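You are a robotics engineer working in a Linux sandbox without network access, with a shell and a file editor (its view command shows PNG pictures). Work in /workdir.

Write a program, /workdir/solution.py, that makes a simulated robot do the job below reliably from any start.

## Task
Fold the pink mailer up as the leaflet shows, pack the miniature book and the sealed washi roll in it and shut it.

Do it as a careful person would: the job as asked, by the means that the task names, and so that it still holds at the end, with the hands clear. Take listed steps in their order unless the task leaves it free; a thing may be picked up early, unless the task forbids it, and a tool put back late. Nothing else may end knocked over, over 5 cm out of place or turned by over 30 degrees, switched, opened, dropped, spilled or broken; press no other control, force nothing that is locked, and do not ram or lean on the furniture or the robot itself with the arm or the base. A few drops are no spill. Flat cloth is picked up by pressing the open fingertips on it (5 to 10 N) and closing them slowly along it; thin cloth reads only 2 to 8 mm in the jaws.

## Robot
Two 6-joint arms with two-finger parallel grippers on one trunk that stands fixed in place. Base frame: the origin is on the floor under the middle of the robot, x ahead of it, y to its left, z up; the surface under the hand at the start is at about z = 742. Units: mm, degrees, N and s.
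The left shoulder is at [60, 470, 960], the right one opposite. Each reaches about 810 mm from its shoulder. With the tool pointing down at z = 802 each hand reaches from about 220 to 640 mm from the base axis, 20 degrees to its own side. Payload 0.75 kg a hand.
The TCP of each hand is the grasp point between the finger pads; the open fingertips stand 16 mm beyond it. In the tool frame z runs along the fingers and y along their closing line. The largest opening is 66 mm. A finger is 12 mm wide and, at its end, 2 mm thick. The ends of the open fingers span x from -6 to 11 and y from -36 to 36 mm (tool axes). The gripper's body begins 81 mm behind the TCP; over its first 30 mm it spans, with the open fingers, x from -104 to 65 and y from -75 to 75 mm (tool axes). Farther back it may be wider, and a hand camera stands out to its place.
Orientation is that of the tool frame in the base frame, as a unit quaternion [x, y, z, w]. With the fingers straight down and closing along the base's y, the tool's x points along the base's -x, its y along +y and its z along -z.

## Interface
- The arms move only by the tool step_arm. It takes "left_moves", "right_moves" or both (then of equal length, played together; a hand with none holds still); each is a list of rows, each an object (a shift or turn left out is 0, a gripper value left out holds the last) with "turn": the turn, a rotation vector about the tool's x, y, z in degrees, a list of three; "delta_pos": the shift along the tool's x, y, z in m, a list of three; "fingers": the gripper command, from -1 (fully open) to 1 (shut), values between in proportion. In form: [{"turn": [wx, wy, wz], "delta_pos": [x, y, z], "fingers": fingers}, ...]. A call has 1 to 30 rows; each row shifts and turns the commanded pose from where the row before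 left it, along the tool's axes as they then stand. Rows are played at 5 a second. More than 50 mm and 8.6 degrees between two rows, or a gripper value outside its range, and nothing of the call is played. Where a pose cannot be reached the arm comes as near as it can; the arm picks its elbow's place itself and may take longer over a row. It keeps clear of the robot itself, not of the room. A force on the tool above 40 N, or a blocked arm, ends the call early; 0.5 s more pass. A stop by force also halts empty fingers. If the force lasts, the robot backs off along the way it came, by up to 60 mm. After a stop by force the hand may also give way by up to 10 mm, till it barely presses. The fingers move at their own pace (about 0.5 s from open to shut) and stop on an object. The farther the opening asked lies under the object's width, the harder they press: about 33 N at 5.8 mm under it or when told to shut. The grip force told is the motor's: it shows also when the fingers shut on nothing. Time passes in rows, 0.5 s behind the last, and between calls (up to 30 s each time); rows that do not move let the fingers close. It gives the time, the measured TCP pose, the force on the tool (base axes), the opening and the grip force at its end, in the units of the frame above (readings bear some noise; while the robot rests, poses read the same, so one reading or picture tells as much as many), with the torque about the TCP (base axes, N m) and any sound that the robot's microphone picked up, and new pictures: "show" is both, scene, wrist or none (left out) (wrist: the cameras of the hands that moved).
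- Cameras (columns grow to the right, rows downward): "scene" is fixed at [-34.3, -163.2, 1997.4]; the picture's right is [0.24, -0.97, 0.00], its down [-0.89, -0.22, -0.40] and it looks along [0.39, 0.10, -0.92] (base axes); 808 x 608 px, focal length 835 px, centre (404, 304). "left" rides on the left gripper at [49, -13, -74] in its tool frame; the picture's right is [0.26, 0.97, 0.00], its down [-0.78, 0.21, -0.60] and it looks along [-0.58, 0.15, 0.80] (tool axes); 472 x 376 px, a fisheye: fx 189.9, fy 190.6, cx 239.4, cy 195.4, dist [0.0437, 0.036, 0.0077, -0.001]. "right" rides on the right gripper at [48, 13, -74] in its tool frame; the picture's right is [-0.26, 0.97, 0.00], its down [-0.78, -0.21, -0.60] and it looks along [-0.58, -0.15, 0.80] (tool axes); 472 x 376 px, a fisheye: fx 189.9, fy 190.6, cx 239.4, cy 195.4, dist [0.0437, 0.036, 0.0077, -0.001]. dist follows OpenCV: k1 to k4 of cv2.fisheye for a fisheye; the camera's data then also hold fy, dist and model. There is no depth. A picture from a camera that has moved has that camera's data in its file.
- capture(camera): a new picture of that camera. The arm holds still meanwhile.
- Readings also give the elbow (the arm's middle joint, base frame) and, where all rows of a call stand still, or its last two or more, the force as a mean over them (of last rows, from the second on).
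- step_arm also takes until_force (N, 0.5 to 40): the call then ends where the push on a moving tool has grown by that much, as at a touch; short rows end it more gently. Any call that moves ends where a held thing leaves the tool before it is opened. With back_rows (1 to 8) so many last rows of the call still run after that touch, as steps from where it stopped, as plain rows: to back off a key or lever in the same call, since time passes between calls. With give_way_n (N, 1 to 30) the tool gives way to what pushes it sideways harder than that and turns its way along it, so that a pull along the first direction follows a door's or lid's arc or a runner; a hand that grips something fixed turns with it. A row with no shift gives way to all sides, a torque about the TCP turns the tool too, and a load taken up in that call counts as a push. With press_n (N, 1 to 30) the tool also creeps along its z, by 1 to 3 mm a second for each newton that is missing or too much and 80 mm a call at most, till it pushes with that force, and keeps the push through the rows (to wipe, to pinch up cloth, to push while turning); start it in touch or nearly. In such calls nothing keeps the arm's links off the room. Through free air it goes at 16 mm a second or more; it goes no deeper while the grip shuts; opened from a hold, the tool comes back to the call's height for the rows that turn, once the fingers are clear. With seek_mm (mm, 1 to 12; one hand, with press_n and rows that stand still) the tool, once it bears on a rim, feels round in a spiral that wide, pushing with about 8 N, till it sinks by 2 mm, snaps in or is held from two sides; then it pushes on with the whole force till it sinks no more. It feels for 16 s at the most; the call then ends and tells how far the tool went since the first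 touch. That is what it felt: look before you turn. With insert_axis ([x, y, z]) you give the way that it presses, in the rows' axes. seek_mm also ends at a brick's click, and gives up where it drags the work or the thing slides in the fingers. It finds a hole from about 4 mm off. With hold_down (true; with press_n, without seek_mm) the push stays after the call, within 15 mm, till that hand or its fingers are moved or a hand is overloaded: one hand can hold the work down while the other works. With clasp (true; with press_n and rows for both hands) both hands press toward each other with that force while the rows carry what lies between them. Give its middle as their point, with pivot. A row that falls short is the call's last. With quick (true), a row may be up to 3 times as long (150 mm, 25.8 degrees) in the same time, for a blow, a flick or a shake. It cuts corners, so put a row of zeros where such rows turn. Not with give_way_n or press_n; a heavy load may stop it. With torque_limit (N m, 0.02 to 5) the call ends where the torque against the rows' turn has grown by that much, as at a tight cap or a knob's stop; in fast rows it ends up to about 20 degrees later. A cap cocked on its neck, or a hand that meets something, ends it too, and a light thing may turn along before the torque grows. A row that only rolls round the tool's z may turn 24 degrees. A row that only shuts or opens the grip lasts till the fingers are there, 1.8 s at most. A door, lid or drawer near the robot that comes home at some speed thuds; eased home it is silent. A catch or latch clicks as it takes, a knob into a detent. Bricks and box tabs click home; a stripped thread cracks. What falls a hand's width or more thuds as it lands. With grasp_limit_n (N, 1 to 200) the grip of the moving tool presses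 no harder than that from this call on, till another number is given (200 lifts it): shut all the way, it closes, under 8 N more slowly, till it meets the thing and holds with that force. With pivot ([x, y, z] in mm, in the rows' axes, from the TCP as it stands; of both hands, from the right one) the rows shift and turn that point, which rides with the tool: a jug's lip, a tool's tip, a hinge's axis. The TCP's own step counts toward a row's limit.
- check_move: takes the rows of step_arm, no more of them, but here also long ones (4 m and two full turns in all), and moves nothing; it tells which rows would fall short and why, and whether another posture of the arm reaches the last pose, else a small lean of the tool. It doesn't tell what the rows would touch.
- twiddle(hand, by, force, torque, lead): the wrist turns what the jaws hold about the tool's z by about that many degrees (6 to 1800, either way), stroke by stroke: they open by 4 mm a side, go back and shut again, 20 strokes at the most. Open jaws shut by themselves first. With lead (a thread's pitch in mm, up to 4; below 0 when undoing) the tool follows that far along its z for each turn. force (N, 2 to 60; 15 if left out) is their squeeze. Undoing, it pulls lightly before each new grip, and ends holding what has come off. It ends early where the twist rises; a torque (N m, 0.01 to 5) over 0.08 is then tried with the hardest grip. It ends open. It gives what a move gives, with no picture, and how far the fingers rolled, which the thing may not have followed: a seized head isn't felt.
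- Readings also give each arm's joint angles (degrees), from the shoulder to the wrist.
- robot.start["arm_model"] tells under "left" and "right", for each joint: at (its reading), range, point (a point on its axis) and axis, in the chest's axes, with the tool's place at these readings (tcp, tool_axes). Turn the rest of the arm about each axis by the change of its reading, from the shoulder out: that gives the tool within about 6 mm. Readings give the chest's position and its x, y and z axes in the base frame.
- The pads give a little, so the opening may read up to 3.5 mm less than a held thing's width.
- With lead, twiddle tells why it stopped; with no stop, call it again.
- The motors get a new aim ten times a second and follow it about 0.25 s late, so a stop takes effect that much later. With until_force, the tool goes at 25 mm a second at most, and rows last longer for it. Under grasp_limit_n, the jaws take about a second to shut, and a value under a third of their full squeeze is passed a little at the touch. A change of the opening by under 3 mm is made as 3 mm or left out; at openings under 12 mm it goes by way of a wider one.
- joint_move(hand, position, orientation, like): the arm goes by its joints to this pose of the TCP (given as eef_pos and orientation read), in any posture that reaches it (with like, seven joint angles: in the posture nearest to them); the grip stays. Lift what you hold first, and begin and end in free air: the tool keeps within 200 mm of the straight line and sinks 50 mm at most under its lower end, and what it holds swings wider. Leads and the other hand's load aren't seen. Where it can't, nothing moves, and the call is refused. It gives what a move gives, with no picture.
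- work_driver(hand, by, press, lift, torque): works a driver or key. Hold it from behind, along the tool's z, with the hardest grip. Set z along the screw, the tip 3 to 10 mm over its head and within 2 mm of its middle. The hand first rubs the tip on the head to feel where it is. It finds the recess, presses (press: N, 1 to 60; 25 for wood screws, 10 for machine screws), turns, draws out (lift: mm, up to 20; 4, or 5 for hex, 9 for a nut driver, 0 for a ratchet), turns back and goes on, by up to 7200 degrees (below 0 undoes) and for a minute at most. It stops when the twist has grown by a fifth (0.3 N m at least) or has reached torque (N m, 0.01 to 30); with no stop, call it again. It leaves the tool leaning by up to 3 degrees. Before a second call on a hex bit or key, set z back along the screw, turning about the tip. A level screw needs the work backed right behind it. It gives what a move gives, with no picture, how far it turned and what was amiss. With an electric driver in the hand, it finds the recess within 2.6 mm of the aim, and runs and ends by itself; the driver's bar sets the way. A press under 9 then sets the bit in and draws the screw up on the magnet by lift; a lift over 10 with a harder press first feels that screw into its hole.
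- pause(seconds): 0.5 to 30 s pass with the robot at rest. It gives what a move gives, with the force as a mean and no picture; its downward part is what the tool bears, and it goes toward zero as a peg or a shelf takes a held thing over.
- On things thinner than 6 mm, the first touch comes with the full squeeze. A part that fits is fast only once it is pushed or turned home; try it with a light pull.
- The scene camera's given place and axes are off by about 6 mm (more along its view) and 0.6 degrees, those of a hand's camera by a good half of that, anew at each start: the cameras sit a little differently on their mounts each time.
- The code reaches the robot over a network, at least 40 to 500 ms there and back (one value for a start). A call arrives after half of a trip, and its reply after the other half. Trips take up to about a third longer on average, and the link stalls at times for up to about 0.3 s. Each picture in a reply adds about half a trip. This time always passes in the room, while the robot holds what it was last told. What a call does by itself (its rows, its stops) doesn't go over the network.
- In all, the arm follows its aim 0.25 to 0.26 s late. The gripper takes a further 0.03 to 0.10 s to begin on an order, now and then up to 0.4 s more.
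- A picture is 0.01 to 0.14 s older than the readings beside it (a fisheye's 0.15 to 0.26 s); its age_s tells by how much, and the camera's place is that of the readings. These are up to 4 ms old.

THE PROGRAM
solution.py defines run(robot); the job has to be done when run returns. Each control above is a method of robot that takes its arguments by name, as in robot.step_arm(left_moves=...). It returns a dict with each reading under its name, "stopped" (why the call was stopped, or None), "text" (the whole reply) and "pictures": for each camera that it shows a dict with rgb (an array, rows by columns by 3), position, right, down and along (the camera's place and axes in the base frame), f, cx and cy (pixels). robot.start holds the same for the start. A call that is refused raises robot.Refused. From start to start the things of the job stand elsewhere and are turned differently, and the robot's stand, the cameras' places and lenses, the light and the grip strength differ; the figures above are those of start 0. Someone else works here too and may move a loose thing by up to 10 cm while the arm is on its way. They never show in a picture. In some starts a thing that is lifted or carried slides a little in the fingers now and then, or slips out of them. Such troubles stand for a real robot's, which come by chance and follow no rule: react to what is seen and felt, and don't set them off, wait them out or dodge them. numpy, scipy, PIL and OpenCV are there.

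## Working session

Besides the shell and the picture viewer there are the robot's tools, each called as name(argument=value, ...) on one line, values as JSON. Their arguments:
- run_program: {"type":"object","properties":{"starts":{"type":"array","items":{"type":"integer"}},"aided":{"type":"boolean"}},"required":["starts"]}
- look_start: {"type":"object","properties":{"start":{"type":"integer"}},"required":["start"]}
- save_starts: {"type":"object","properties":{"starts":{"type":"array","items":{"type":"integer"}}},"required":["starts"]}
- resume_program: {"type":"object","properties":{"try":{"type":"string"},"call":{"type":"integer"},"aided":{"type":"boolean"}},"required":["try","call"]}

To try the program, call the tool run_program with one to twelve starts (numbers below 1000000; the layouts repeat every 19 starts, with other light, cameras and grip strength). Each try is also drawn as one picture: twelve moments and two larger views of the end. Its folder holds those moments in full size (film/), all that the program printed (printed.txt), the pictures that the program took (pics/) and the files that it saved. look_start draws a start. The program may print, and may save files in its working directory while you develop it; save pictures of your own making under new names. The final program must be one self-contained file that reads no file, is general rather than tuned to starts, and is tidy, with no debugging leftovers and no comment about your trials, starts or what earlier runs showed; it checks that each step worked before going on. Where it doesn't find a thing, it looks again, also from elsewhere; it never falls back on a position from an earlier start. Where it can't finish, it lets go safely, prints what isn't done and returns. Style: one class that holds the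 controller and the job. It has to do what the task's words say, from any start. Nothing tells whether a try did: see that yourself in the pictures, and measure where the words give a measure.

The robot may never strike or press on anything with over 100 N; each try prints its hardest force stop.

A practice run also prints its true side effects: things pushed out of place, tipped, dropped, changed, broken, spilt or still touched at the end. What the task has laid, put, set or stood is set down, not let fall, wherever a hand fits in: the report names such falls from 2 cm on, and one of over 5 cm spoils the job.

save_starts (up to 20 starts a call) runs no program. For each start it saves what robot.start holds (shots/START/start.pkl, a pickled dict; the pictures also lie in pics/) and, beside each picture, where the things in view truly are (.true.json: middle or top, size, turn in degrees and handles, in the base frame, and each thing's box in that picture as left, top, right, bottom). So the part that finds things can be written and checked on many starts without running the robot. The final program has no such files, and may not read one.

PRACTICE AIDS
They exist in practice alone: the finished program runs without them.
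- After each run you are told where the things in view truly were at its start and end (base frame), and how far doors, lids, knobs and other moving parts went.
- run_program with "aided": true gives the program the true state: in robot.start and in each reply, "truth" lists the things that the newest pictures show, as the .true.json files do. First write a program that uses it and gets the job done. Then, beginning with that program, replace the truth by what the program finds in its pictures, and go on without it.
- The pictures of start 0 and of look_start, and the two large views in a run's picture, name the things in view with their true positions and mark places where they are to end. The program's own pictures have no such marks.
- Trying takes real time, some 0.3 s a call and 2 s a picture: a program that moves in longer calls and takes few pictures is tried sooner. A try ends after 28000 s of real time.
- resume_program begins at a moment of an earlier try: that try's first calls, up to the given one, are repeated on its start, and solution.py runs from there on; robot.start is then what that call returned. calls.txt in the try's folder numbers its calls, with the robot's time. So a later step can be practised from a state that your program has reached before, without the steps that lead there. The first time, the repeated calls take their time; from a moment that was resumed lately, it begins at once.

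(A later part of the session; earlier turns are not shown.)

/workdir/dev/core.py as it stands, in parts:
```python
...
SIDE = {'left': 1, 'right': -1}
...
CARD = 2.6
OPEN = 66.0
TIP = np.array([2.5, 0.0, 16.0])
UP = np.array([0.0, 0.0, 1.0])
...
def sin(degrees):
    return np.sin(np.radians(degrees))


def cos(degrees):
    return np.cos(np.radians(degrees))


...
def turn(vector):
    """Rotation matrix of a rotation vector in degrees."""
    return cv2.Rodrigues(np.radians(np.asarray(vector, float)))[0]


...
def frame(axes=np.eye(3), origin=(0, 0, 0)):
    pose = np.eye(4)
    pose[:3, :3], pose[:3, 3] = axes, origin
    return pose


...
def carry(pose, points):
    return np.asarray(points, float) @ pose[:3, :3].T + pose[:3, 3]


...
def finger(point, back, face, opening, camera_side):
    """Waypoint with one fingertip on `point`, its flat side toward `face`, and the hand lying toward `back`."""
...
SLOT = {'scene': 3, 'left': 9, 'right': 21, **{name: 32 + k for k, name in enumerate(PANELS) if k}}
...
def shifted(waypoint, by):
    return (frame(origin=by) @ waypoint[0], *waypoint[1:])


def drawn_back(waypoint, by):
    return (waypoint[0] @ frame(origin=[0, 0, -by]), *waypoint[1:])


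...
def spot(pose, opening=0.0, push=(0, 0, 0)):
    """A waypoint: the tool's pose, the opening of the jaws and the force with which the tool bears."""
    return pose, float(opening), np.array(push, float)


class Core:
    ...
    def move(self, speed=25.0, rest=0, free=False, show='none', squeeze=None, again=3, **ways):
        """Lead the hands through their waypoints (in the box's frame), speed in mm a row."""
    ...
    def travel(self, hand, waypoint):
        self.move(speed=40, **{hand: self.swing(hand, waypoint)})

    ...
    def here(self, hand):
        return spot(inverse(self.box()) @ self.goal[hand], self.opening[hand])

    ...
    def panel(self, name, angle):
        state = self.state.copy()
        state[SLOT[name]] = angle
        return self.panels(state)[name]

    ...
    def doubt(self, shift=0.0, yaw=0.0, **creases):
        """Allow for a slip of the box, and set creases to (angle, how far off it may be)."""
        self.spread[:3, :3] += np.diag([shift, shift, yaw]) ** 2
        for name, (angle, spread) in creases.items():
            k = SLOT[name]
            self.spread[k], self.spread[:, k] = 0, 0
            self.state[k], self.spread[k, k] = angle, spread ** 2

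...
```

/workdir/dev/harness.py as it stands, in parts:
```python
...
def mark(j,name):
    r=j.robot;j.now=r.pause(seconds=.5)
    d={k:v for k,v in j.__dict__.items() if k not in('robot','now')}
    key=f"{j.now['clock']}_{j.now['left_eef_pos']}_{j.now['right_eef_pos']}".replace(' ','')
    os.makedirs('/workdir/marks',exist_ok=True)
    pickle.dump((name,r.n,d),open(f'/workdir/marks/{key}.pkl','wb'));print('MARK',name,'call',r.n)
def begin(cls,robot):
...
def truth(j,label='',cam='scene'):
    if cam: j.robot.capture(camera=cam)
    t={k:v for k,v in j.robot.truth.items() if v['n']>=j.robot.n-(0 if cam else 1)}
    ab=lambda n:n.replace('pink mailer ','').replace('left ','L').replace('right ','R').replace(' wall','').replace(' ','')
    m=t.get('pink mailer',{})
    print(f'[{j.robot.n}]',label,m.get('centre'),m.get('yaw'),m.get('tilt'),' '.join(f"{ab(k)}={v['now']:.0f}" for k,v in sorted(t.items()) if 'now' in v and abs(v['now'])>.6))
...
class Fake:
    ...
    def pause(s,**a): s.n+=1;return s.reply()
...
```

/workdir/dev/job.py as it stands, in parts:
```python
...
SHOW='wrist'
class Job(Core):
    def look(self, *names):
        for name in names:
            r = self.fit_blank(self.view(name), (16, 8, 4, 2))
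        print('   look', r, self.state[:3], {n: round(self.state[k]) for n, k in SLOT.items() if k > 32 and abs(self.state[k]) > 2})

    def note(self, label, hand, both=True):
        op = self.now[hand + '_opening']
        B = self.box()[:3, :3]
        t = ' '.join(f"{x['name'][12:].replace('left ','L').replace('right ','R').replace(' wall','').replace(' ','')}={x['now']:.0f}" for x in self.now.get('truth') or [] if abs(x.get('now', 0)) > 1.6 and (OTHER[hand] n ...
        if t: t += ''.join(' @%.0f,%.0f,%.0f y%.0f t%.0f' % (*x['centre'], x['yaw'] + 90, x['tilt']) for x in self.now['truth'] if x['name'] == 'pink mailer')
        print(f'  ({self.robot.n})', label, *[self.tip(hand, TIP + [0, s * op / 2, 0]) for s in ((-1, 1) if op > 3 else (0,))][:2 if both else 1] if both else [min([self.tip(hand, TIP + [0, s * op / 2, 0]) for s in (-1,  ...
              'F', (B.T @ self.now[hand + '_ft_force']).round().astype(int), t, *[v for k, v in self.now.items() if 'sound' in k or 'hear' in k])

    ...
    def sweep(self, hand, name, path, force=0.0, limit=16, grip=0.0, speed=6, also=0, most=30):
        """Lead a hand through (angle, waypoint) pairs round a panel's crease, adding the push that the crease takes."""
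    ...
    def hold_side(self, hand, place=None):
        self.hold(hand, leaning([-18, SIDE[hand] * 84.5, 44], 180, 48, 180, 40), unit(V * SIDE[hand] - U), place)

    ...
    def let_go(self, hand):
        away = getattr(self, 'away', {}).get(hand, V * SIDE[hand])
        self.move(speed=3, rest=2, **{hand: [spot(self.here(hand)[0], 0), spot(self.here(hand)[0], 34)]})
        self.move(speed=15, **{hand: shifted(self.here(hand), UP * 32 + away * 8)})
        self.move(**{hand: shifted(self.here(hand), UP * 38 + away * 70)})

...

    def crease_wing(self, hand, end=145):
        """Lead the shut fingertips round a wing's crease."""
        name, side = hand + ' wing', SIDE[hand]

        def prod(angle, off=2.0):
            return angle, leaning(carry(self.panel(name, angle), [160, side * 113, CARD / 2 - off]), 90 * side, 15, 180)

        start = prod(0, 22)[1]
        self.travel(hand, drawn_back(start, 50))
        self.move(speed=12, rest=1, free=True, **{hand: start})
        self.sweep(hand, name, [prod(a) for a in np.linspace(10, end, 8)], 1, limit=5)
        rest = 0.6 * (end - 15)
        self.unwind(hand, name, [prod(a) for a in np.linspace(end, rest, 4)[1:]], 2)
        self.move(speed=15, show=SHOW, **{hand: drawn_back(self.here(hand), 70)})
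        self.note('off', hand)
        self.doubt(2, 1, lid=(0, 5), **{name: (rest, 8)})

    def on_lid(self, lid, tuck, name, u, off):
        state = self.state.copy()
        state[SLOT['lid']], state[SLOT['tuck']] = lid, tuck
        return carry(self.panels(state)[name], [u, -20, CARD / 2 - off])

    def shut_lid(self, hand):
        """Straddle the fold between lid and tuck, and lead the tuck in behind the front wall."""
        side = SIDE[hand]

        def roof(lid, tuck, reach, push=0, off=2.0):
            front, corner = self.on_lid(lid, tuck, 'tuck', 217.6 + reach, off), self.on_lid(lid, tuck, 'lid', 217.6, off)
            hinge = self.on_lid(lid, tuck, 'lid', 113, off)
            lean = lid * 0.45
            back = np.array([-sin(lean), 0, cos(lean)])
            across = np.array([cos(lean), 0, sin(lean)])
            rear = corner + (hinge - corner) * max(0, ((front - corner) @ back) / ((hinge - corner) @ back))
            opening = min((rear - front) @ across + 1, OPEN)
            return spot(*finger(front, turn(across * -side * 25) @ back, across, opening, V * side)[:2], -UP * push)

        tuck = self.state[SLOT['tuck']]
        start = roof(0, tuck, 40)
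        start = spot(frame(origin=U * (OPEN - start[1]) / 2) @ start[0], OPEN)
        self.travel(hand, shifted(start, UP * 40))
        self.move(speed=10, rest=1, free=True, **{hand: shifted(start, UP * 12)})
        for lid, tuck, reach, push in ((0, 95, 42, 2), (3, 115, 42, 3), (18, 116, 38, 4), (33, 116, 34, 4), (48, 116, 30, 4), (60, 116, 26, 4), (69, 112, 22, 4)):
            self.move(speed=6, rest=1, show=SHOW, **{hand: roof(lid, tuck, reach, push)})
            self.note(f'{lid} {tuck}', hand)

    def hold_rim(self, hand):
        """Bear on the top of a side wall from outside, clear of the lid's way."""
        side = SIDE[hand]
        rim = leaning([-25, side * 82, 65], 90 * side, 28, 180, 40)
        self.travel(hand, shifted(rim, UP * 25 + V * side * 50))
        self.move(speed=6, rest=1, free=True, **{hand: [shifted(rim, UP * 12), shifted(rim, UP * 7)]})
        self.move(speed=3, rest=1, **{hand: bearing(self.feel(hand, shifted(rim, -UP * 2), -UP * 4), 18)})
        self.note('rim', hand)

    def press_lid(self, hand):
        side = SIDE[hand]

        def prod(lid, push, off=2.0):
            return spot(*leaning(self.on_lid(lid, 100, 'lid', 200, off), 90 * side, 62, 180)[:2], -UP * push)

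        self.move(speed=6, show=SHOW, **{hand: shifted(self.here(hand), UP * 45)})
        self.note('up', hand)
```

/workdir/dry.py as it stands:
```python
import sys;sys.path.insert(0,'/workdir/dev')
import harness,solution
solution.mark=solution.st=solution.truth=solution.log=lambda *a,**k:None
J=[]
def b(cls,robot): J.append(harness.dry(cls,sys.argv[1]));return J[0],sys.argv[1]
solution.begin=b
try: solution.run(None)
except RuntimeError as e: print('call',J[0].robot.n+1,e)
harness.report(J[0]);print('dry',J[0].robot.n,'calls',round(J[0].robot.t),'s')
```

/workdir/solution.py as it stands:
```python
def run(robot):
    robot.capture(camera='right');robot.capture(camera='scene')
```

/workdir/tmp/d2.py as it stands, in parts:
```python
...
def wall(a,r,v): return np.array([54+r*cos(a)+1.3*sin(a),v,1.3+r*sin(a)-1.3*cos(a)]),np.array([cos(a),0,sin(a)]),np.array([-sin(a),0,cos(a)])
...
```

```bash
cd /workdir && cat runs/036_start10/solution.py runs/037_start10/solution.py runs/051_start10/solution.py runs/056_start10/solution.py runs/057_start10/solution.py; cat runs/057_start10/printed.txt | tail -60; cat runs/058_start10/printed.txt; ls runs/058_start10 runs/058_start10/*/ | head -80; ls start0 start0/pics
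```

```text
import sys; sys.path.insert(0,'/workdir/dev')
from job import *
from harness import *
def run(robot):
    j,at=begin(Job,robot)
    if at=='work':
        j.lever('left',[0,211],V,57,-33,1,end=40,force=18,squeeze=7)
        j.doubt(3,2,**{'left inner':(15,6)})
        j.lever('right',[0,-211],-V,57,0,1,end=45,force=18,squeeze=7)
        j.doubt(3,2,**{'right inner':(18,6)});j.look('left','right')
        j.lever('right',[80,-135],-V,50,0,1,end=36,force=18,squeeze=7)
        j.lever('right',[-80,-135],-V,50,0,1,end=36,force=18,squeeze=7)
        j.doubt(4,2,**{'right back ear':(17,6),'right front ear':(17,6)});j.look('left','right')
        mark(j,'pre');at='pre'
    if at=='pre':
        j.travel('right',leaning([40,-190,110],-90,60,90,OPEN))
        j.hold_down('left',leaning([-15,20,CARD+1.5],170,55,90),15)
        j.lift_wall('back')
        j.rise('left',60);j.look('left','right')
        j.hold_down('left',leaning([10,35,CARD+1.5],80,60,90),15)
        j.lift_wall('front')
        j.rise('left',75);j.look('left','right')
        mark(j,'lifted');at='lifted'
    if at=='lifted':
        j.hold_down('left',leaning([0,144,CARD+1.5],90,50,180,OPEN),22);j.note('hold','left')
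        j.crease_back_wall()
        j.crease_front_wall()
        j.rise('left',75);j.look('left','right');truth(j)
        mark(j,'walls')
import sys; sys.path.insert(0,'/workdir/dev')
from job import *
from harness import *
def run(robot):
    j,at=begin(Job,robot)
    if at=='lifted':
        j.hold_down('left',leaning([0,144,CARD+1.5],90,50,180,OPEN),22);j.note('hold','left')
        j.crease_back_wall()
        j.crease_front_wall()
        mark(j,'walls');at='walls'
    if at=='walls':
        j.fold_ear('right','back')
        j.fold_ear('right','front')
        mark(j,'ears');at='ears'
    if at=='ears':
        j.rise('left',90);j.look('left','right')
        j.hold_down('left',leaning([-13,60,CARD+1.5],92,60,90),18);j.note('hold','left')
        mark(j,'held');at='held'
    if at=='held':
        j.roll_wall('right');truth(j)
        mark(j,'rolled')
import sys; sys.path.insert(0,'/workdir/dev')
from job import *
from harness import *
def run(robot):
    j,at=begin(Job,robot)
    if at=='ears':
        j.rise('left',90);j.look('left','right')
        j.hold_front('right',WORK);j.look('left')
        mark(j,'front');at='front'
    if at=='front':
        j.fold_ear('left','back')
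        j.fold_ear('left','front')
        j.look('left')
        mark(j,'ears4');at='ears4'
    if at=='ears4':
        j.raise_wall('left')
        j.crease_top('left')
        mark(j,'ltop');at='ltop'
    if at=='ltop':
        j.seat_wall('left')
        mark(j,'lwall');at='lwall'
import sys; sys.path.insert(0,'/workdir/dev')
from job import *
from harness import *
def run(robot):
    j,at=begin(Job,robot)
    if at=='ltop':
        j.seat_wall('left')
        mark(j,'lwall');at='lwall'
    if at=='lwall':
        j.move(left=shifted(j.here('left'),UP*20+V*60))
        j.let_go('right');j.look('left','right')
        j.hold_front('left',WORK+[0,30,0]);j.look('right')
        j.raise_wall('right')
        j.crease_top('right')
        mark(j,'rtop');at='rtop'
    if at=='rtop':
        j.seat_wall('right')
        mark(j,'rwall');at='rwall'
import sys; sys.path.insert(0,'/workdir/dev')
from job import *
from harness import *
def run(robot):
    j,at=begin(Job,robot)
    if at=='rwall':
        j.doubt(2,2,front=(90,1),back=(89,1),lid=(0,2))
        j.move(right=shifted(j.here('right'),UP*30-V*90));j.let_go('left');j.look('left','right')
        j.hold_side('left',[380,-20,0]);j.look('right')
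        mark(j,'side');at='side'
    if at=='side':
        j.crease_tuck('right')
        mark(j,'tuck');at='tuck'
    if at=='tuck':
        j.crease_wing('right')
        j.let_go('left');j.hold_side('right')
        j.crease_wing('left')
        mark(j,'wings');at='wings'
    if at=='wings':
        j.let_go('right');j.move(right=shifted(j.here('right'),-V*120));j.look('left','right')
        j.shut_lid('left')
        mark(j,'entered')
RESUME rwall 0.3
   look (132, 0.46) [360.3 -70.9   1. ] {'front': 88, 'back': 90, 'lid': 3, 'left front ear': 90, 'left back ear': 90, 'left outer': 89, 'left top': 81, 'left inner': 98, 'right front ear': 90, 'right back ear': 89, 'right outer': 89, 'right top': 82, 'right inner': 98}
  (360) held [-18.1  79.1  43.3] [-18.1  87.5  43.3] op 8.4 F [0 4 1] 
  (362) bearing [-21.5  78.3  43.6] [-21.3  86.7  43.6] op 8.4 F [ 1  3 21] 
   look (142, 0.18) [376.3 -22.6  -1. ] {'front': 88, 'back': 90, 'lid': 3, 'left front ear': 90, 'left back ear': 90, 'left outer': 89, 'left top': 80, 'left inner': 98, 'right front ear': 90, 'right back ear': 88, 'right outer': 89, 'right top': 82, 'right inner': 98}
MARK side call 364
  (367) at [ 21.6 -58.1 185.8] [ 71.1 -57.8 188.5] op 49.6 F [-4 -3  1] 
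  (368) shut [ 47.6 -57.5 187.9] op 1.9 F [-2 -1  1] lid=2 @376,-18,744 y0 t0
  (369) 0.0 [ 25.8 -57.7 180.5] op 2.1 F [1 0 3] tuckflap=40 lid=6 @377,-18,744 y0 t0
  (370) 45.0 [ 18.9 -57.9 163.4] op 2.1 F [-3 -4  5] tuckflap=86 lid=6 @377,-18,743 y0 t0
  (371) 90.0 [ 28.5 -57.9 148.1] op 1.9 F [-4 -1  6] Rlidwing=-14 tuckflap=133 lid=5 @377,-18,743 y0 t0
  (372) back [ 22.5 -57.6 170.5] op 1.9 F [3 3 0] tuckflap=71 lid=4 @377,-18,743 y0 t0
  (374) off [  -4.  -165.5  168.4] [   2.1 -165.6  191.5] op 23.9 F [ 2  2 -4] tuckflap=70 @377,-18,744 y0 t0
MARK tuck call 375
  (378) 10 f1.0 b3.4 [  52.5 -113.5  107.4] F [ 5  1 -4] Rlidwing=6 @377,-18,744 y0 t0
  (379) 29 f2.2 b3.2 [  39.9 -111.6  107. ] F [ 6  0 -3] Rlidwing=16 @377,-18,744 y0 t0
  (380) 49 f3.1 b2.8 [  29.7 -104.3  107.8] F [ 6 -2  0] Rlidwing=31 @376,-18,745 y0 t1
  (381) 68 f4.0 b0.2 [ 21.5 -92.4 108.7] F [ 4 -2 -3] Rlidwing=56 @376,-18,745 y0 t1
  (382) 87 f4.0 b-0.9 [ 18.8 -79.9 109.5] F [-2 -4  3] Rlidwing=84 @376,-18,745 y0 t1
  (383) 106 f3.6 b-0.1 [ 20.5 -69.2 109.4] F [-3 -5  3] Rlidwing=109 lid=3 @376,-17,745 y0 t1
  (384) 126 f3.4 b-0.7 [ 27.4 -60.  109.8] F [-4 -5  3] Rlidwing=129 @377,-17,745 y0 t1
  (385) 145 f2.6 b-0.4 [ 33.3 -51.1 108.6] F [-5 -4  2] Rlidwing=141 lid=-3 @377,-17,745 y0 t1
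  (387) off [  19.2 -155.4  124.2] op 0.0 F [ 4  1 -4] Rlidwing=74 @377,-17,744 y0 t0
  (394) held [-20.1 -90.5  43. ] [-20.  -81.9  43. ] op 8.6 F [-1 -5  1] 
  (396) bearing [-19.8 -90.2  42.1] [-19.8 -81.6  42.2] op 8.6 F [ 0  1 22] Rlidwing=74 @379,-19,743 y0 t0
  (400) 10 f1.0 b0.4 [ 49.2 115.  103.9] F [ 4 -1 -5] Llidwing=10 Rlidwing=74 @379,-19,744 y1 t0
  (401) 29 f1.1 b3.8 [ 38.8 114.8 103.3] F [ 7 -1 -6] Llidwing=17 Rlidwing=74 @378,-18,744 y1 t0
  (402) 49 f2.1 b5.8 [ 30.5 107.6 104.1] F [6 0 0] Llidwing=30 Rlidwing=74 @378,-18,744 y1 t0
  (403) 68 f3.7 b2.0 [ 20.   94.9 104.7] F [ 4  2 -3] Llidwing=58 Rlidwing=74 @377,-18,744 y1 t0
  (404) 87 f4.4 b-1.0 [ 17.2  79.9 106.8] F [-2  5  3] Llidwing=87 Rlidwing=74 @377,-18,744 y1 t0
  (405) 106 f3.9 b0.3 [ 19.4  69.3 106.4] F [-3  4  3] Llidwing=108 Rlidwing=74 lid=3 @378,-19,744 y1 t0
  (406) 126 f4.2 b-2.1 [ 28.4  59.  107.5] F [-5  5  4] Llidwing=129 Rlidwing=74 @378,-19,744 y1 t0
  (407) 145 f1.6 b-0.5 [ 32.9  50.2 104.6] F [-5  4  2] Llidwing=140 lid=-2 Rlidwing=74 @378,-19,744 y1 t0
  (409) off [ 20.4 157.4 123.6] op 0.0 F [ 4 -2 -4] Rlidwing=74 Llidwing=74 @378,-19,744 y1 t0
MARK wings call 410
   look (84, 0.45) [380.6 -19.8   0.4] {'front': 88, 'back': 90, 'tuck': 72, 'left front ear': 90, 'left back ear': 90, 'left wing': 78, 'left outer': 89, 'left top': 80, 'left inner': 98, 'right front ear': 90, 'right back ear': 87, 'right wing': 78, 'right outer': 88, 'right top': 82, 'right inner': 98}
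  (419) 0 95 [ 11.3   0.3 160.9] [ 56.7   0.3 160.7] op 45.4 F [ 7 -8  2] tuckflap=98 lid=3 Llidwing=74 Rlidwing=74 @379,-19,743 y0 t0
  (420) 3 115 [  7.7   0.5 143.4] [ 50.1   0.3 144.2] op 42.4 F [ 7 -7  2] tuckflap=120 lid=7 Llidwing=74 Rlidwing=74 @379,-19,743 y0 t0
  (421) 18 116 [ -5.7   1.5 132.7] [ 31.7   1.5 138.3] op 37.8 F [ 6 -7  2] tuckflap=123 lid=13 Llidwing=74 Rlidwing=74 @378,-18,743 y0 t0
  (422) 33 116 [-14.8   3.  122.4] [ 18.9   3.3 131.8] op 34.9 F [ 6 -6  4] tuckflap=130 lid=20 Llidwing=74 Rlidwing=74 @373,-18,743 y1 t0
STOPPED stopped in row 5 (left hand): the held thing left the tool; the commanded pose is now the measured one
  (424) 48 116 [-31.7   4.3  98.1] [ -1.    4.4 110.3] op 33.0 F [ 2 -2  4] tuckflap=145 lid=18 Llidwing=71 Rlidwing=72 @343,-19,743 y2 t0
  (425) 60 116 [-41.    3.6  81.3] [-11.4   3.9  95.9] op 33.0 F [ 1 -1  5] lid=19 tuckflap=138 Llidwing=71 Rlidwing=72 @326,-21,743 y2 t0
  (426) 69 112 [-45.1   3.1  71.3] [-18.4   3.3  87.3] op 31.1 F [ 1 -2  5] lid=20 tuckflap=140 Llidwing=75 Rlidwing=72 @312,-22,744 y1 t0
MARK entered call 427
RESUME wings 0.3
   look (78, 0.59) [381.4 -19.7   1. ] {'front': 88, 'back': 90, 'tuck': 72, 'left front ear': 90, 'left back ear': 90, 'left wing': 78, 'left outer': 89, 'left top': 80, 'left inner': 98, 'right front ear': 90, 'right back ear': 87, 'right wing': 78, 'right outer': 88, 'right top': 82, 'right inner': 98}
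  (421) rim [ -3.5 -81.5  65.1] [-43.2 -81.2  65.5] op 39.7 F [ 4  4 17] 
MARK rim call 422
  (425) 0 95 [  9.9 -18.5 159.4] [ 55.  -18.4 159.2] op 45.1 F [ 1 -1 -1] tuckflap=104 Rlidwing=74 lid=3 Llidwing=74 @379,-21,746 y1 t1
  (426) 3 115 [  8.5 -18.6 141.5] [ 50.7 -18.7 142.2] op 42.2 F [ 7 -8  3] tuckflap=125 lid=4 Rlidwing=74 Llidwing=74 @378,-21,745 y1 t1
  (427) 18 116 [  0.8 -14.8 132.7] [ 39.  -14.7 138.5] op 38.6 F [  9 -10   2] tuckflap=129 lid=8 Rlidwing=78 Llidwing=74 @377,-22,744 y1 t0
  (428) 33 116 [ -0.4 -12.4 129.7] [ 35.3 -11.1 140.2] op 37.2 F [10 -7  6] tuckflap=135 lid=9 Rlidwing=78 Llidwing=74 @375,-21,745 y2 t1
  (429) 48 116 [  1.9 -10.6 125.8] [ 34.6  -8.5 140.3] op 35.9 F [13 -6 13] tuckflap=144 lid=9 Rlidwing=78 Llidwing=74 @373,-20,745 y3 t2
STOPPED stopped in row 4 (left hand): the held thing left the tool; the commanded pose is now the measured one
  (432) 60 116 [ 0.2 -3.  97.2] [ 30.3   0.2 112.8] op 34.0 F [11  1 15] lid=8 tuckflap=151 Rlidwing=77 Llidwing=74 @353,-19,744 y11 t0
  (433) 69 112 [ 6.4 -1.3 94.7] [ 33.5   1.8 112. ] op 32.3 F [17 -7 20] lid=8 tuckflap=157 Rlidwing=77 Llidwing=73 @352,-19,744 y12 t0
MARK entered call 434
  (435) open [-16.6  -1.4  85.2] [ 25.4   3.4 111. ] op 49.6 F [11  0  8] lid=8 tuckflap=100 Rlidwing=77 Llidwing=85 @345,-20,744 y15 t0
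  (436) up [-39.7  -7.5 112.2] [  2.6  -3.6 136.4] op 48.9 F [ 6 -1  0] lid=8 tuckflap=86 Rlidwing=78 Llidwing=74 @330,-21,748 y23 t3
runs/058_start10:
calls.txt
film
film.png
pics
printed.txt
solution.py

runs/058_start10/film/:
00_720s.png
01_720s.png
02_761s.png
03_761s.png
04_802s.png
05_802s.png
06_845s.png
07_845s.png
08_891s.png
09_891s.png
10_905s.png
11_905s.png

runs/058_start10/pics/:
472_left.json
472_left.png
473_right.json
473_right.png
482_left.json
482_left.png
483_left.json
483_left.png
484_left.json
484_left.png
485_left.json
485_left.png
486_left.json
486_left.png
487_left.json
487_left.png
490_left.json
490_left.png
491_left.json
491_left.png
493_left.json
493_left.png
494_left.json
494_left.png
start0:
pics

start0/pics:
000_left.json
000_left.png
000_right.json
000_right.png
000_scene.json
000_scene.png
```

```bash
cd /workdir && sed -n 268,276p dev/core.py; ls tmp | head -100; ls runs/059_start10/pics runs/057_start10/film
```

```text
        joints = joints - self.offsets(hand)
        jacobian = self.forward(hand, joints)[1]
        strain = np.degrees(jacobian[:3]).T @ push / 1000 / STIFFNESS
        self.drift[hand] = np.clip(self.drift[hand] + (joints + strain - self.plan[hand] - self.strain[hand]) / 0.1, -1, 1)
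        self.plan[hand], self.goal[hand], self.strain[hand] = joints, goal, strain
        self.push[hand], self.opening[hand] = push, opening
        pose, jacobian, terms = self.lag_terms(hand, joints, self.drift[hand])
        command = nudge(pose, jacobian @ (strain - terms @ self.lag[hand]))
        step = inverse(self.command[hand]) @ command
a.png
all1.png
all2.png
an1.py
an10.py
an11.py
an12.py
an2.py
an3.py
an4.py
an5.py
an6.py
an7.py
an8.py
an9.py
avg.npy
avg.png
blank.png
cal6.pkl
d1.py
d10.py
d11.py
d12.py
d13.py
d14.py
d15.py
d16.py
d17.py
d2.py
d3.py
d4.py
d5.py
d6.py
d7.py
d8.py
d9.py
exp_front.py
geo.py
lay.py
leaf.png
mont.py
occ_open.npy
occ_shut.npy
rect.py
res3.pkl
sol58.py
views9.pkl
runs/057_start10/film:
00_546s.png
01_576s.png
02_608s.png
03_608s.png
04_641s.png
05_676s.png
06_712s.png
07_753s.png
08_794s.png
09_794s.png
10_837s.png
11_879s.png

runs/059_start10/pics:
487_left.json
487_left.png
488_right.json
488_right.png
489_scene.json
489_scene.png
```

View /workdir/runs/057_start10/film.png

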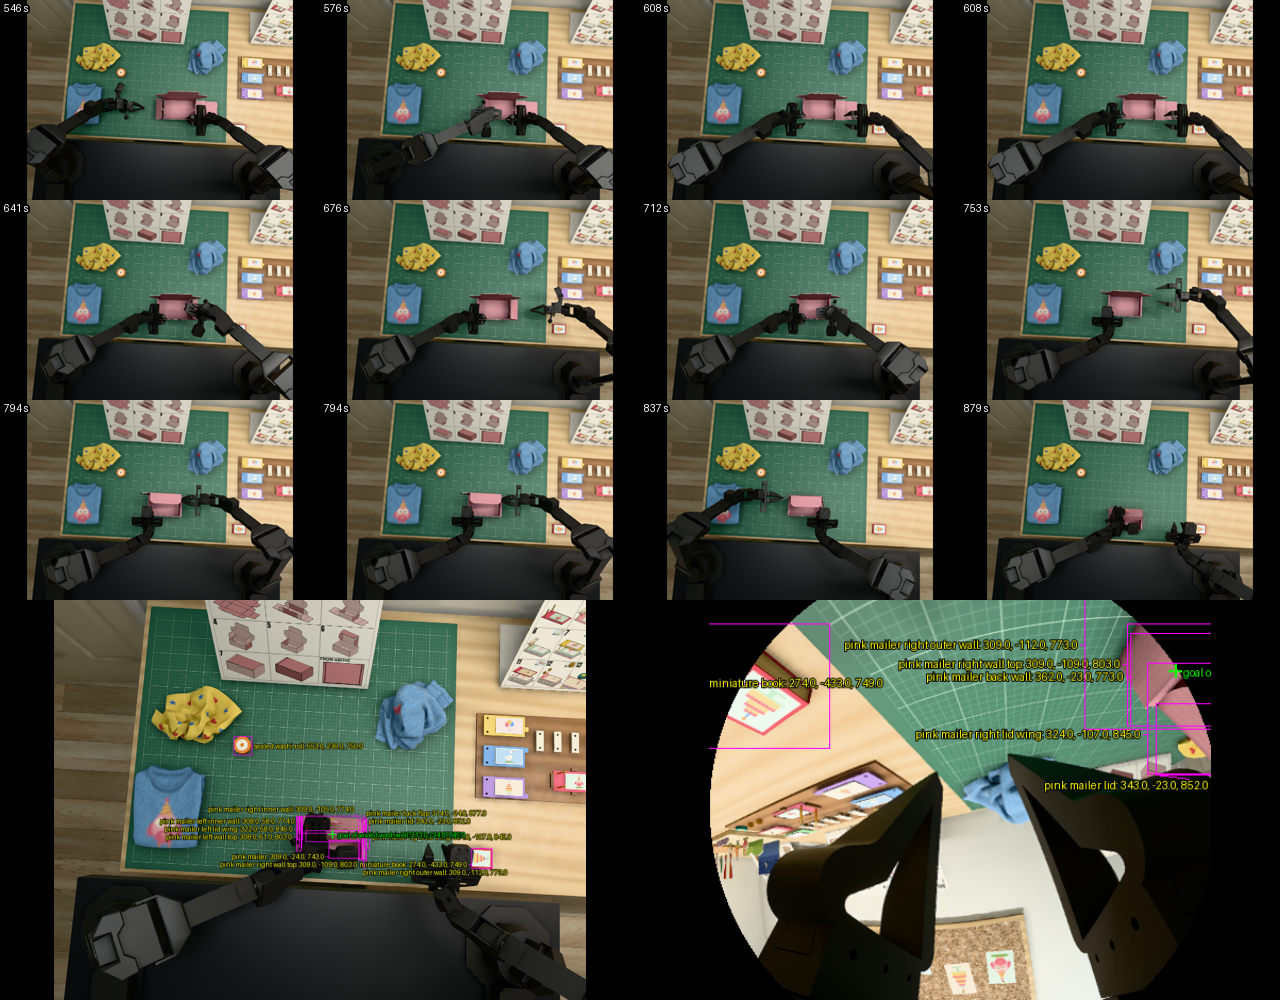

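```bash
cd /workdir && python3 - <<'E'
import re
s=open('dev/job.py').read()
a=s.index('    def crease_wing');b=s.index('    def on_lid')
s=s[:a]+'''    def crease_wing(self, hand):
        """Lead one fingertip round a wing's crease, then pinch the wing toward the lid."""
        name, side = hand + ' wing', SIDE[hand]

        def jaws_at(inner, outer, v):
            return finger([inner, side * v, 106], [0, side * cos(15), sin(15)], U, max(outer - inner, 0), -UP)

        def prod(angle, off=2.0):
            point = carry(self.panel(name, angle), [160, side * 113, CARD / 2 - off])
            return angle, jaws_at(point[0], 62, side * point[1])

        start = prod(0, 22)[1]
        self.travel(hand, drawn_back(start, 50))
        self.move(speed=12, rest=1, free=True, **{hand: start})
        self.sweep(hand, name, [prod(a) for a in np.linspace(10, 130, 7)], 1, limit=5)
        self.move(speed=4, rest=1, show=SHOW, **{hand: spot(*jaws_at(28, 56, 42)[:2], -V * side * 2)})
        self.note('half', hand)
        self.move(speed=2, rest=3, show=SHOW, squeeze=20, **{hand: spot(*jaws_at(42, 55, 42)[:2], -V * side * 2)})
        self.note('pinched', hand)
        self.move(speed=6, show=SHOW, **{hand: [jaws_at(26, 59, 46), jaws_at(18, 61, 66), jaws_at(18, 61, 92)]})
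        self.move(speed=15, show=SHOW, **{hand: drawn_back(self.here(hand), 70)})
        self.note('off', hand)
        self.doubt(2, 1, lid=(0, 5), **{name: (88, 8)})

'''+s[b:]
a=s.index('    def shut_lid')
s=s[:a]+'''    def shut_lid(self, hand):
        """Straddle the fold between lid and tuck, and lead the tuck in behind the front wall."""
        side = SIDE[hand]

        def roof(lid, tuck, reach, push=0, off=2.0):
            front, corner = self.on_lid(lid, tuck, 'tuck', 217.6 + reach, off), self.on_lid(lid, tuck, 'lid', 217.6, off)
            hinge = self.on_lid(lid, tuck, 'lid', 113, off)
            lean = lid * 0.45
            back = np.array([-sin(lean), 0, cos(lean)])
            across = np.array([cos(lean), 0, sin(lean)])
            rear = corner + (hinge - corner) * max(0, ((front - corner) @ back) / ((hinge - corner) @ back))
            opening = min((rear - front) @ across + 1, OPEN)
            return spot(*finger(front, turn(across * -side * 25) @ back, across, opening, V * side)[:2], -UP * push * sin(lid + 30) - U * 2 * cos(lid))

        tuck = self.state[SLOT['tuck']]
        start = roof(0, tuck, 40)
        start = spot(frame(origin=U * (OPEN - start[1]) / 2) @ start[0], OPEN)
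        self.travel(hand, shifted(start, UP * 40))
        self.move(speed=10, rest=1, free=True, **{hand: shifted(start, UP * 12)})
        for lid, tuck, reach, push in ((0, 95, 42, 2), (3, 112, 42, 3), (18, 112, 38, 4), (33, 112, 34, 4), (48, 112, 30, 4), (60, 112, 26, 4), (69, 110, 22, 4)):
            self.move(speed=6, rest=1, show=SHOW, **{hand: roof(lid, tuck, reach, push)})
            self.note(f'{lid} {tuck}', hand)

    def press_lid(self, hand):
        side = SIDE[hand]
        pose, opening, _ = self.here(hand)
        rear = max((carry(pose, TIP + [0, s * opening / 2, 0]) for s in (-1, 1)), key=lambda p: p[0])
        reach = np.linalg.norm((rear - self.on_lid(0, 0, 'lid', 113, 0))[[0, 2]])

        def prod(lid, lean, push):
            back, across = np.array([-sin(lean), 0, cos(lean)]), np.array([cos(lean), 0, sin(lean)])
            return spot(*finger(self.on_lid(lid, 100, 'lid', 113 + reach, 2.0), turn(across * -side * 25) @ back, -across, 60, V * side)[:2], -UP * push)

        for lid, lean, push in ((70, 31, 4), (78, 22, 5), (85, 14, 6), (90, 10, 8), (91, 10, 15)):
            self.move(speed=3, rest=2, show=SHOW, **{hand: prod(lid, lean, push)})
            self.note(f'{lid} {reach:.0f}', hand)
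        self.move(speed=3, rest=2, show=SHOW, **{hand: [prod(90, 10, 0), prod(84, 10, 0)]})
        self.note('eased', hand)
        self.move(speed=8, rest=2, show=SHOW, **{hand: shifted(self.here(hand), UP * 60)})
        self.note('up', hand)
'''
open('dev/job.py','w').write(s)
E
cat > solution.py <<'E'
import sys; sys.path.insert(0,'/workdir/dev')
from job import *
from harness import *
def run(robot):
    j,at=begin(Job,robot)
    if at=='tuck':
        j.crease_wing('right')
        j.let_go('left');j.hold_side('right')
        j.crease_wing('left')
        j.let_go('right');j.move(right=shifted(j.here('right'),-V*120));j.look('left','right')
        mark(j,'wings');at='wings'
    if at=='wings':
        j.shut_lid('left')
        mark(j,'entered');at='entered'
    if at=='entered':
        j.press_lid('left')
        j.now=j.robot.pause(seconds=5);truth(j)
E
python3 dry.py tuck | grep -v '^  '
```

```text
call hands lowL lowR xmin reachL reachR j5L j5R j6L j6R
CARD 392r:tuck=6 421l:tuck=7 422l:tuck=4 423l:tuck=-1 424l:tuck=-0 425l:tuck=7 427l:tuck=7 428l:tuck=2 429l:tuck=2 430l:tuck=-1 431l:tuck=-1
dry 432 calls 102 s
```

resume_program(try="runs/057_start10", call=375, aided=true)

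```text
start 10: the program ran to its end; ended at 902 s after 63 calls; force stops 0; side effects: none; picture: runs/060_start10/film.png
truly, at the start (base frame, mm): pink mailer middle [316.0, 61.0, 743.0], turned -92.0 degrees; miniature book middle [476.0, -193.0, 751.0], turned 166.0 degrees; pink mailer inside top [320.0, 61.0, 745.0], turned -92.0 degrees; sealed washi roll middle [553.0, 236.0, 750.0], turned -68.0 degrees; pink mailer left inner wall middle [322.0, 244.0, 743.0], turned to 0.0 degrees (shut 90.0, open 0.0); pink mailer left wall top middle [321.0, 212.0, 743.0], turned to 0.0 degrees (shut 90.0, open 0.0); pink mailer left back ear middle [402.0, 167.0, 743.0], turned to 0.0 degrees (shut 90.0, open 0.0); pink mailer left outer wall middle [320.0, 179.0, 743.0], turned to -0.0 degrees (shut 90.0, open 0.0); folded blue t-shirt middle [369.0, 420.0, 773.0], turned -89.0 degrees; pink mailer left lid wing middle [485.0, 154.0, 743.0], turned to 0.0 degrees (shut 90.0, open 0.0); pink mailer left front ear middle [238.0, 172.0, 743.0], turned to -0.0 degrees (shut 90.0, open 0.0); folded blue t-shirt middle [379.0, 424.0, 752.0], turned -91.0 degrees; pink mailer right wall top middle [311.0, -90.0, 743.0], turned to 0.0 degrees (shut 90.0, open 0.0); pink mailer right inner wall middle [310.0, -122.0, 743.0], turned to 0.0 degrees (shut 90.0, open 0.0); pink mailer right outer wall middle [312.0, -57.0, 743.0], turned to -0.0 degrees (shut 90.0, open 0.0); pink mailer right back ear middle [395.0, -50.0, 743.0], turned to 0.0 degrees (shut 90.0, open 0.0)
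truly, at the end (base frame, mm): pink mailer middle [381.0, -21.0, 743.0], turned -88.0 degrees; miniature book middle [274.0, -433.0, 749.0], turned -180.0 degrees; sealed washi roll middle [553.0, 236.0, 750.0], turned -68.0 degrees; pink mailer lid middle [381.0, -21.0, 800.0], turned to 91.5 degrees (shut 90.0, open 0.0); pink mailer front wall middle [326.0, -22.0, 773.0], turned to 89.3 degrees (shut 90.0, open 0.0); pink mailer tuck flap middle [329.0, -22.0, 772.0], turned to 88.1 degrees (shut 90.0, open 0.0); pink mailer right wall top middle [383.0, -106.0, 803.0], turned to 80.9 degrees (shut 90.0, open 0.0); pink mailer right front ear middle [352.0, -107.0, 772.0], turned to 89.5 degrees (shut 90.0, open 0.0); pink mailer left wall top middle [378.0, 64.0, 803.0], turned to 81.2 degrees (shut 90.0, open 0.0); pink mailer right inner wall middle [383.0, -102.0, 775.0], turned to 98.3 degrees (shut 90.0, open 0.0); pink mailer right outer wall middle [383.0, -109.0, 773.0], turned to 89.6 degrees (shut 90.0, open 0.0); pink mailer left lid wing middle [380.0, 56.0, 779.0], turned to 89.9 degrees (shut 90.0, open 0.0); pink mailer left inner wall middle [379.0, 61.0, 775.0], turned to 98.0 degrees (shut 90.0, open 0.0); pink mailer back wall middle [434.0, -19.0, 773.0], turned to 91.0 degrees (shut 90.0, open 0.0); pink mailer left outer wall middle [378.0, 68.0, 773.0], turned to 89.6 degrees (shut 90.0, open 0.0); purple album page middle [474.0, -505.0, 756.0], turned -90.0 degrees
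truly, parts that move: pink mailer left inner wall turns from 90 (shut) to 0 (open) degrees: 0 at the start, 0 to 99.6 on the way, 98 at the end; pink mailer left wall top turns from 90 (shut) to 0 (open) degrees: 0 at the start, 0 to 81.2 on the way, 81.2 at the end; pink mailer left back ear turns from 90 (shut) to 0 (open) degrees: 0 at the start, 0 to 89.8 on the way, 89.5 at the end; pink mailer left outer wall turns from 90 (shut) to 0 (open) degrees: -0 at the start, -0 to 90.4 on the way, 89.6 at the end; pink mailer left lid wing turns from 90 (shut) to 0 (open) degrees: 0 at the start, 0 to 166.9 on the way, 89.9 at the end; pink mailer left front ear turns from 90 (shut) to 0 (open) degrees: -0 at the start, -0 to 89.9 on the way, 89.5 at the end; pink mailer right wall top turns from 90 (shut) to 0 (open) degrees: 0 at the start, 0 to 81.1 on the way, 80.9 at the end; pink mailer right inner wall turns from 90 (shut) to 0 (open) degrees: 0 at the start, 0 to 99.6 on the way, 98.3 at the end
d': 3, 'tuck': 72, 'left front ear': 90, 'left back ear': 90, 'left wing': 88, 'left outer': 89, 'left top': 80, 'left inner': 98, 'right front ear': 90, 'right back ear': 88, 'right wing': 88, 'right outer': 90, 'right top': 82, 'right inner': 98}
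MARK wings call 418
  (421) 0 95 [  3.4 -23.1 161. ] [ 48.5 -23.9 160.7] op 45.1 F [ 7 -8  1] tuckflap=94 lid=6 Rlidwing=91 Llidwing=90 @379,-21,743 y0 t0
  (422) 3 112 [ -0.  -23.5 144.3] [ 42.2 -24.2 145. ] op 42.2 F [ 6 -9  1] tuckflap=114 lid=8 Rlidwing=91 Llidwing=90 @379,-21,743 y0 t0
  (423) 18 112 [-13.8 -21.8 133.6] [ 25.7 -22.2 139.2] op 39.9 F [ 6 -7  2] tuckflap=117 lid=16 Rlidwing=90 Llidwing=90 @376,-20,743 y1 t0
  (424) 33 112 [-28.8 -21.  118.8] [  5.8 -21.5 127.8] op 35.7 F [ 4 -5  3] tuckflap=120 lid=31 Rlidwing=90 Llidwing=90 @374,-19,743 y1 t0
  (425) 48 112 [-42.5 -21.4 100.1] [ -9.3 -21.7 113.2] op 35.7 F [ 3 -6  1] tuckflap=117 lid=46 Rlidwing=90 Llidwing=90 @374,-19,743 y1 t0
  (426) 60 112 [-49.4 -22.7  81.4] [-19.2 -23.2  96.6] op 33.8 F [ 0 -2  5] tuckflap=114 lid=62 Rlidwing=90 Llidwing=90 @376,-21,743 y1 t0
STOPPED stopped in row 4 (left hand): the held thing left the tool; the commanded pose is now the measured one
  (428) 69 110 [-51.8 -18.8  67.7] [-25.3 -19.2  83.2] op 30.7 F [ 2 -6 -2] tuckflap=101 lid=75 Rlidwing=90 Llidwing=90 @384,-19,743 y2 t0
MARK entered call 429
  (430) 70 80 [-72.1 -16.8  51.5] [-20.3 -17.   82. ] op 60.1 F [ 1 -2  3] tuckflap=101 lid=75 Rlidwing=90 Llidwing=90 @384,-19,743 y2 t0
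  (431) 78 80 [-80.7 -14.8  49.1] [-24.8 -15.1  71.1] op 60.1 F [-2  5  2] tuckflap=96 lid=83 Rlidwing=90 Llidwing=90 @381,-18,743 y2 t0
  (432) 85 80 [-85.2 -13.9  46.1] [-26.7 -14.3  60.1] op 60.1 F [-1  1  3] tuckflap=88 lid=91 Rlidwing=90 Llidwing=90 @379,-18,743 y1 t0
  (433) 90 80 [-84.1 -16.7  49.6] [-25.2 -17.2  60. ] op 59.8 F [-3  7 11] tuckflap=88 lid=92 Rlidwing=90 Llidwing=90 @381,-20,743 y2 t0
  (434) 91 80 [-84.1 -16.7  49.6] [-24.9 -17.2  60. ] op 60.1 F [-4  5 22] tuckflap=88 lid=92 Rlidwing=90 Llidwing=90 @381,-20,743 y2 t0
  (435) eased [-84.  -19.2  56.2] [-25.  -19.2  66.2] op 59.8 F [ 1 -1 -3] tuckflap=88 lid=92 Rlidwing=90 Llidwing=90 @381,-21,743 y2 t0
  (436) up [-82.4 -19.1 114. ] [-23.5 -19.2 124.1] op 59.8 F [ 1  0 -3] lid=92 tuckflap=88 Rlidwing=90 Llidwing=90 @381,-21,743 y2 t0
[438]  [381.0, -21.0, 743.0] -88.0 0 back=91 front=89 Linner=98 Llidwing=90 Louter=90 Lwalltop=81 lid=92 Rfrontear=90 Rinner=98 Rlidwing=90 Router=90 Rwalltop=81 tuckflap=88
```

```bash
cd /workdir; grep -n -i "click\|heard" runs/060_start10/printed.txt | head; head -32 runs/060_start10/printed.txt | cut -c1-170; ls runs/060_start10/film
```

```text
RESUME tuck 0.4
  (378) 10 f1.0 b1.6 [  63.4 -113.7  105.2] F [ 6  0 -4] Rlidwing=8 @377,-18,744 y0 t0
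  (379) 30 f1.6 b3.9 [  64.6 -112.4  105.1] F [ 6  1 -5] Rlidwing=16 @376,-18,744 y0 t0
  (380) 50 f2.7 b4.2 [  65.3 -104.7  105.6] F [ 6 -1 -4] Rlidwing=31 @376,-18,745 y0 t1
  (381) 70 f3.9 b-2.0 [ 61.4 -89.1 107.6] F [-1 -4  0] Rlidwing=64 lid=4 @375,-18,746 y-1 t1
  (382) 90 f3.2 b-0.7 [ 61.9 -78.2 106.3] F [-4 -5  4] Rlidwing=87 lid=4 @375,-18,745 y-1 t1
  (383) 110 f2.8 b0.5 [ 65.2 -68.1 107.5] F [-4 -4  4] Rlidwing=109 lid=2 @376,-18,745 y-1 t1
  (384) 130 f3.3 b-0.9 [ 66.3 -57.9 107.6] F [-4 -5  4] Rlidwing=133 @376,-18,745 y0 t1
  (385) half [ 54.3 -41.1 106.4] [ 26.6 -41.1 106.6] op 27.7 F [-4 -4  4] Rlidwing=145 tuckflap=69 @376,-18,745 y0 t1
  (386) pinched [ 51.9 -40.7 105.2] [ 40.6 -40.8 105.2] op 11.3 F [-2 -3  2] Rlidwing=167 tuckflap=69 @376,-18,744 y0 t0
  (388) off [  63.  -160.7  124.1] [  19.7 -160.7  123.9] op 43.3 F [ 5  2 -4] Rlidwing=91 @377,-17,744 y0 t0
  (395) held [-19.7 -88.6  42.6] [-19.6 -80.   42.7] op 8.6 F [-1 -5  2] 
  (397) bearing [-19.8 -88.7  42.2] [-19.8 -80.1  42.3] op 8.6 F [ 0  1 20] Rlidwing=91 @379,-17,744 y0 t0
  (401) 10 f1.0 b0.5 [ 62.  114.9 102.1] F [ 6 -1 -5] Llidwing=12 Rlidwing=91 lid=4 @379,-17,744 y1 t0
  (402) 30 f1.1 b5.4 [ 64.9 114.7 101.8] F [ 6 -1 -5] Llidwing=18 Rlidwing=91 lid=6 @378,-17,744 y1 t0
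  (403) 50 f2.5 b4.2 [ 64.1 105.6 102.5] F [ 7  1 -4] Llidwing=38 Rlidwing=91 lid=6 @377,-17,744 y2 t0
  (404) 70 f3.6 b-0.8 [ 59.   91.3 101.9] F [-1  3  0] Llidwing=69 Rlidwing=91 lid=5 @377,-17,744 y2 t0
  (405) 90 f3.4 b0.3 [ 60.8  79.1 104.3] F [-3  6  2] Llidwing=91 Rlidwing=91 lid=3 tuckflap=69 @377,-17,744 y2 t0
  (406) 110 f3.5 b1.3 [ 64.8  68.8 105.7] F [-3  6  3] Llidwing=110 Rlidwing=91 tuckflap=69 @378,-17,744 y1 t0
  (407) 130 f5.0 b-0.9 [ 67.5  59.  106.3] F [-5  5  3] Llidwing=130 Rlidwing=91 @378,-17,744 y1 t0
  (408) half [ 29.7  43.  105.4] [ 57.6  43.1 105.4] op 27.9 F [-4  4  3] Llidwing=144 Rlidwing=91 tuckflap=69 @379,-18,744 y1 t0
  (409) pinched [ 42.9  42.5 104.3] [ 54.2  42.5 104.4] op 11.3 F [-4  3  1] Llidwing=167 Rlidwing=91 tuckflap=69 @378,-18,744 y1 t0
  (411) off [ 18.8 160.4 120.2] [ 62.7 160.2 120.7] op 43.9 F [ 5 -2 -4] Rlidwing=91 Llidwing=90 @378,-18,743 y1 t0
   look (55, 0.84) [380.2 -21.2   1.1] {'front': 88, 'back': 91, 'lid': 3, 'tuck': 72, 'left front ear': 90, 'left back ear': 90, 'left wing': 88, 'left outer': 89, 'left
MARK wings call 418
  (421) 0 95 [  3.4 -23.1 161. ] [ 48.5 -23.9 160.7] op 45.1 F [ 7 -8  1] tuckflap=94 lid=6 Rlidwing=91 Llidwing=90 @379,-21,743 y0 t0
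  (422) 3 112 [ -0.  -23.5 144.3] [ 42.2 -24.2 145. ] op 42.2 F [ 6 -9  1] tuckflap=114 lid=8 Rlidwing=91 Llidwing=90 @379,-21,743 y0 t0
  (423) 18 112 [-13.8 -21.8 133.6] [ 25.7 -22.2 139.2] op 39.9 F [ 6 -7  2] tuckflap=117 lid=16 Rlidwing=90 Llidwing=90 @376,-20,743 y1 t0
  (424) 33 112 [-28.8 -21.  118.8] [  5.8 -21.5 127.8] op 35.7 F [ 4 -5  3] tuckflap=120 lid=31 Rlidwing=90 Llidwing=90 @374,-19,743 y1 t0
  (425) 48 112 [-42.5 -21.4 100.1] [ -9.3 -21.7 113.2] op 35.7 F [ 3 -6  1] tuckflap=117 lid=46 Rlidwing=90 Llidwing=90 @374,-19,743 y1 t0
  (426) 60 112 [-49.4 -22.7  81.4] [-19.2 -23.2  96.6] op 33.8 F [ 0 -2  5] tuckflap=114 lid=62 Rlidwing=90 Llidwing=90 @376,-21,743 y1 t0
STOPPED stopped in row 4 (left hand): the held thing left the tool; the commanded pose is now the measured one
00_720s.png
01_761s.png
02_761s.png
03_802s.png
04_802s.png
05_844s.png
06_844s.png
07_890s.png
08_890s.png
09_902s.png
10_902s.png
11_902s.png
```

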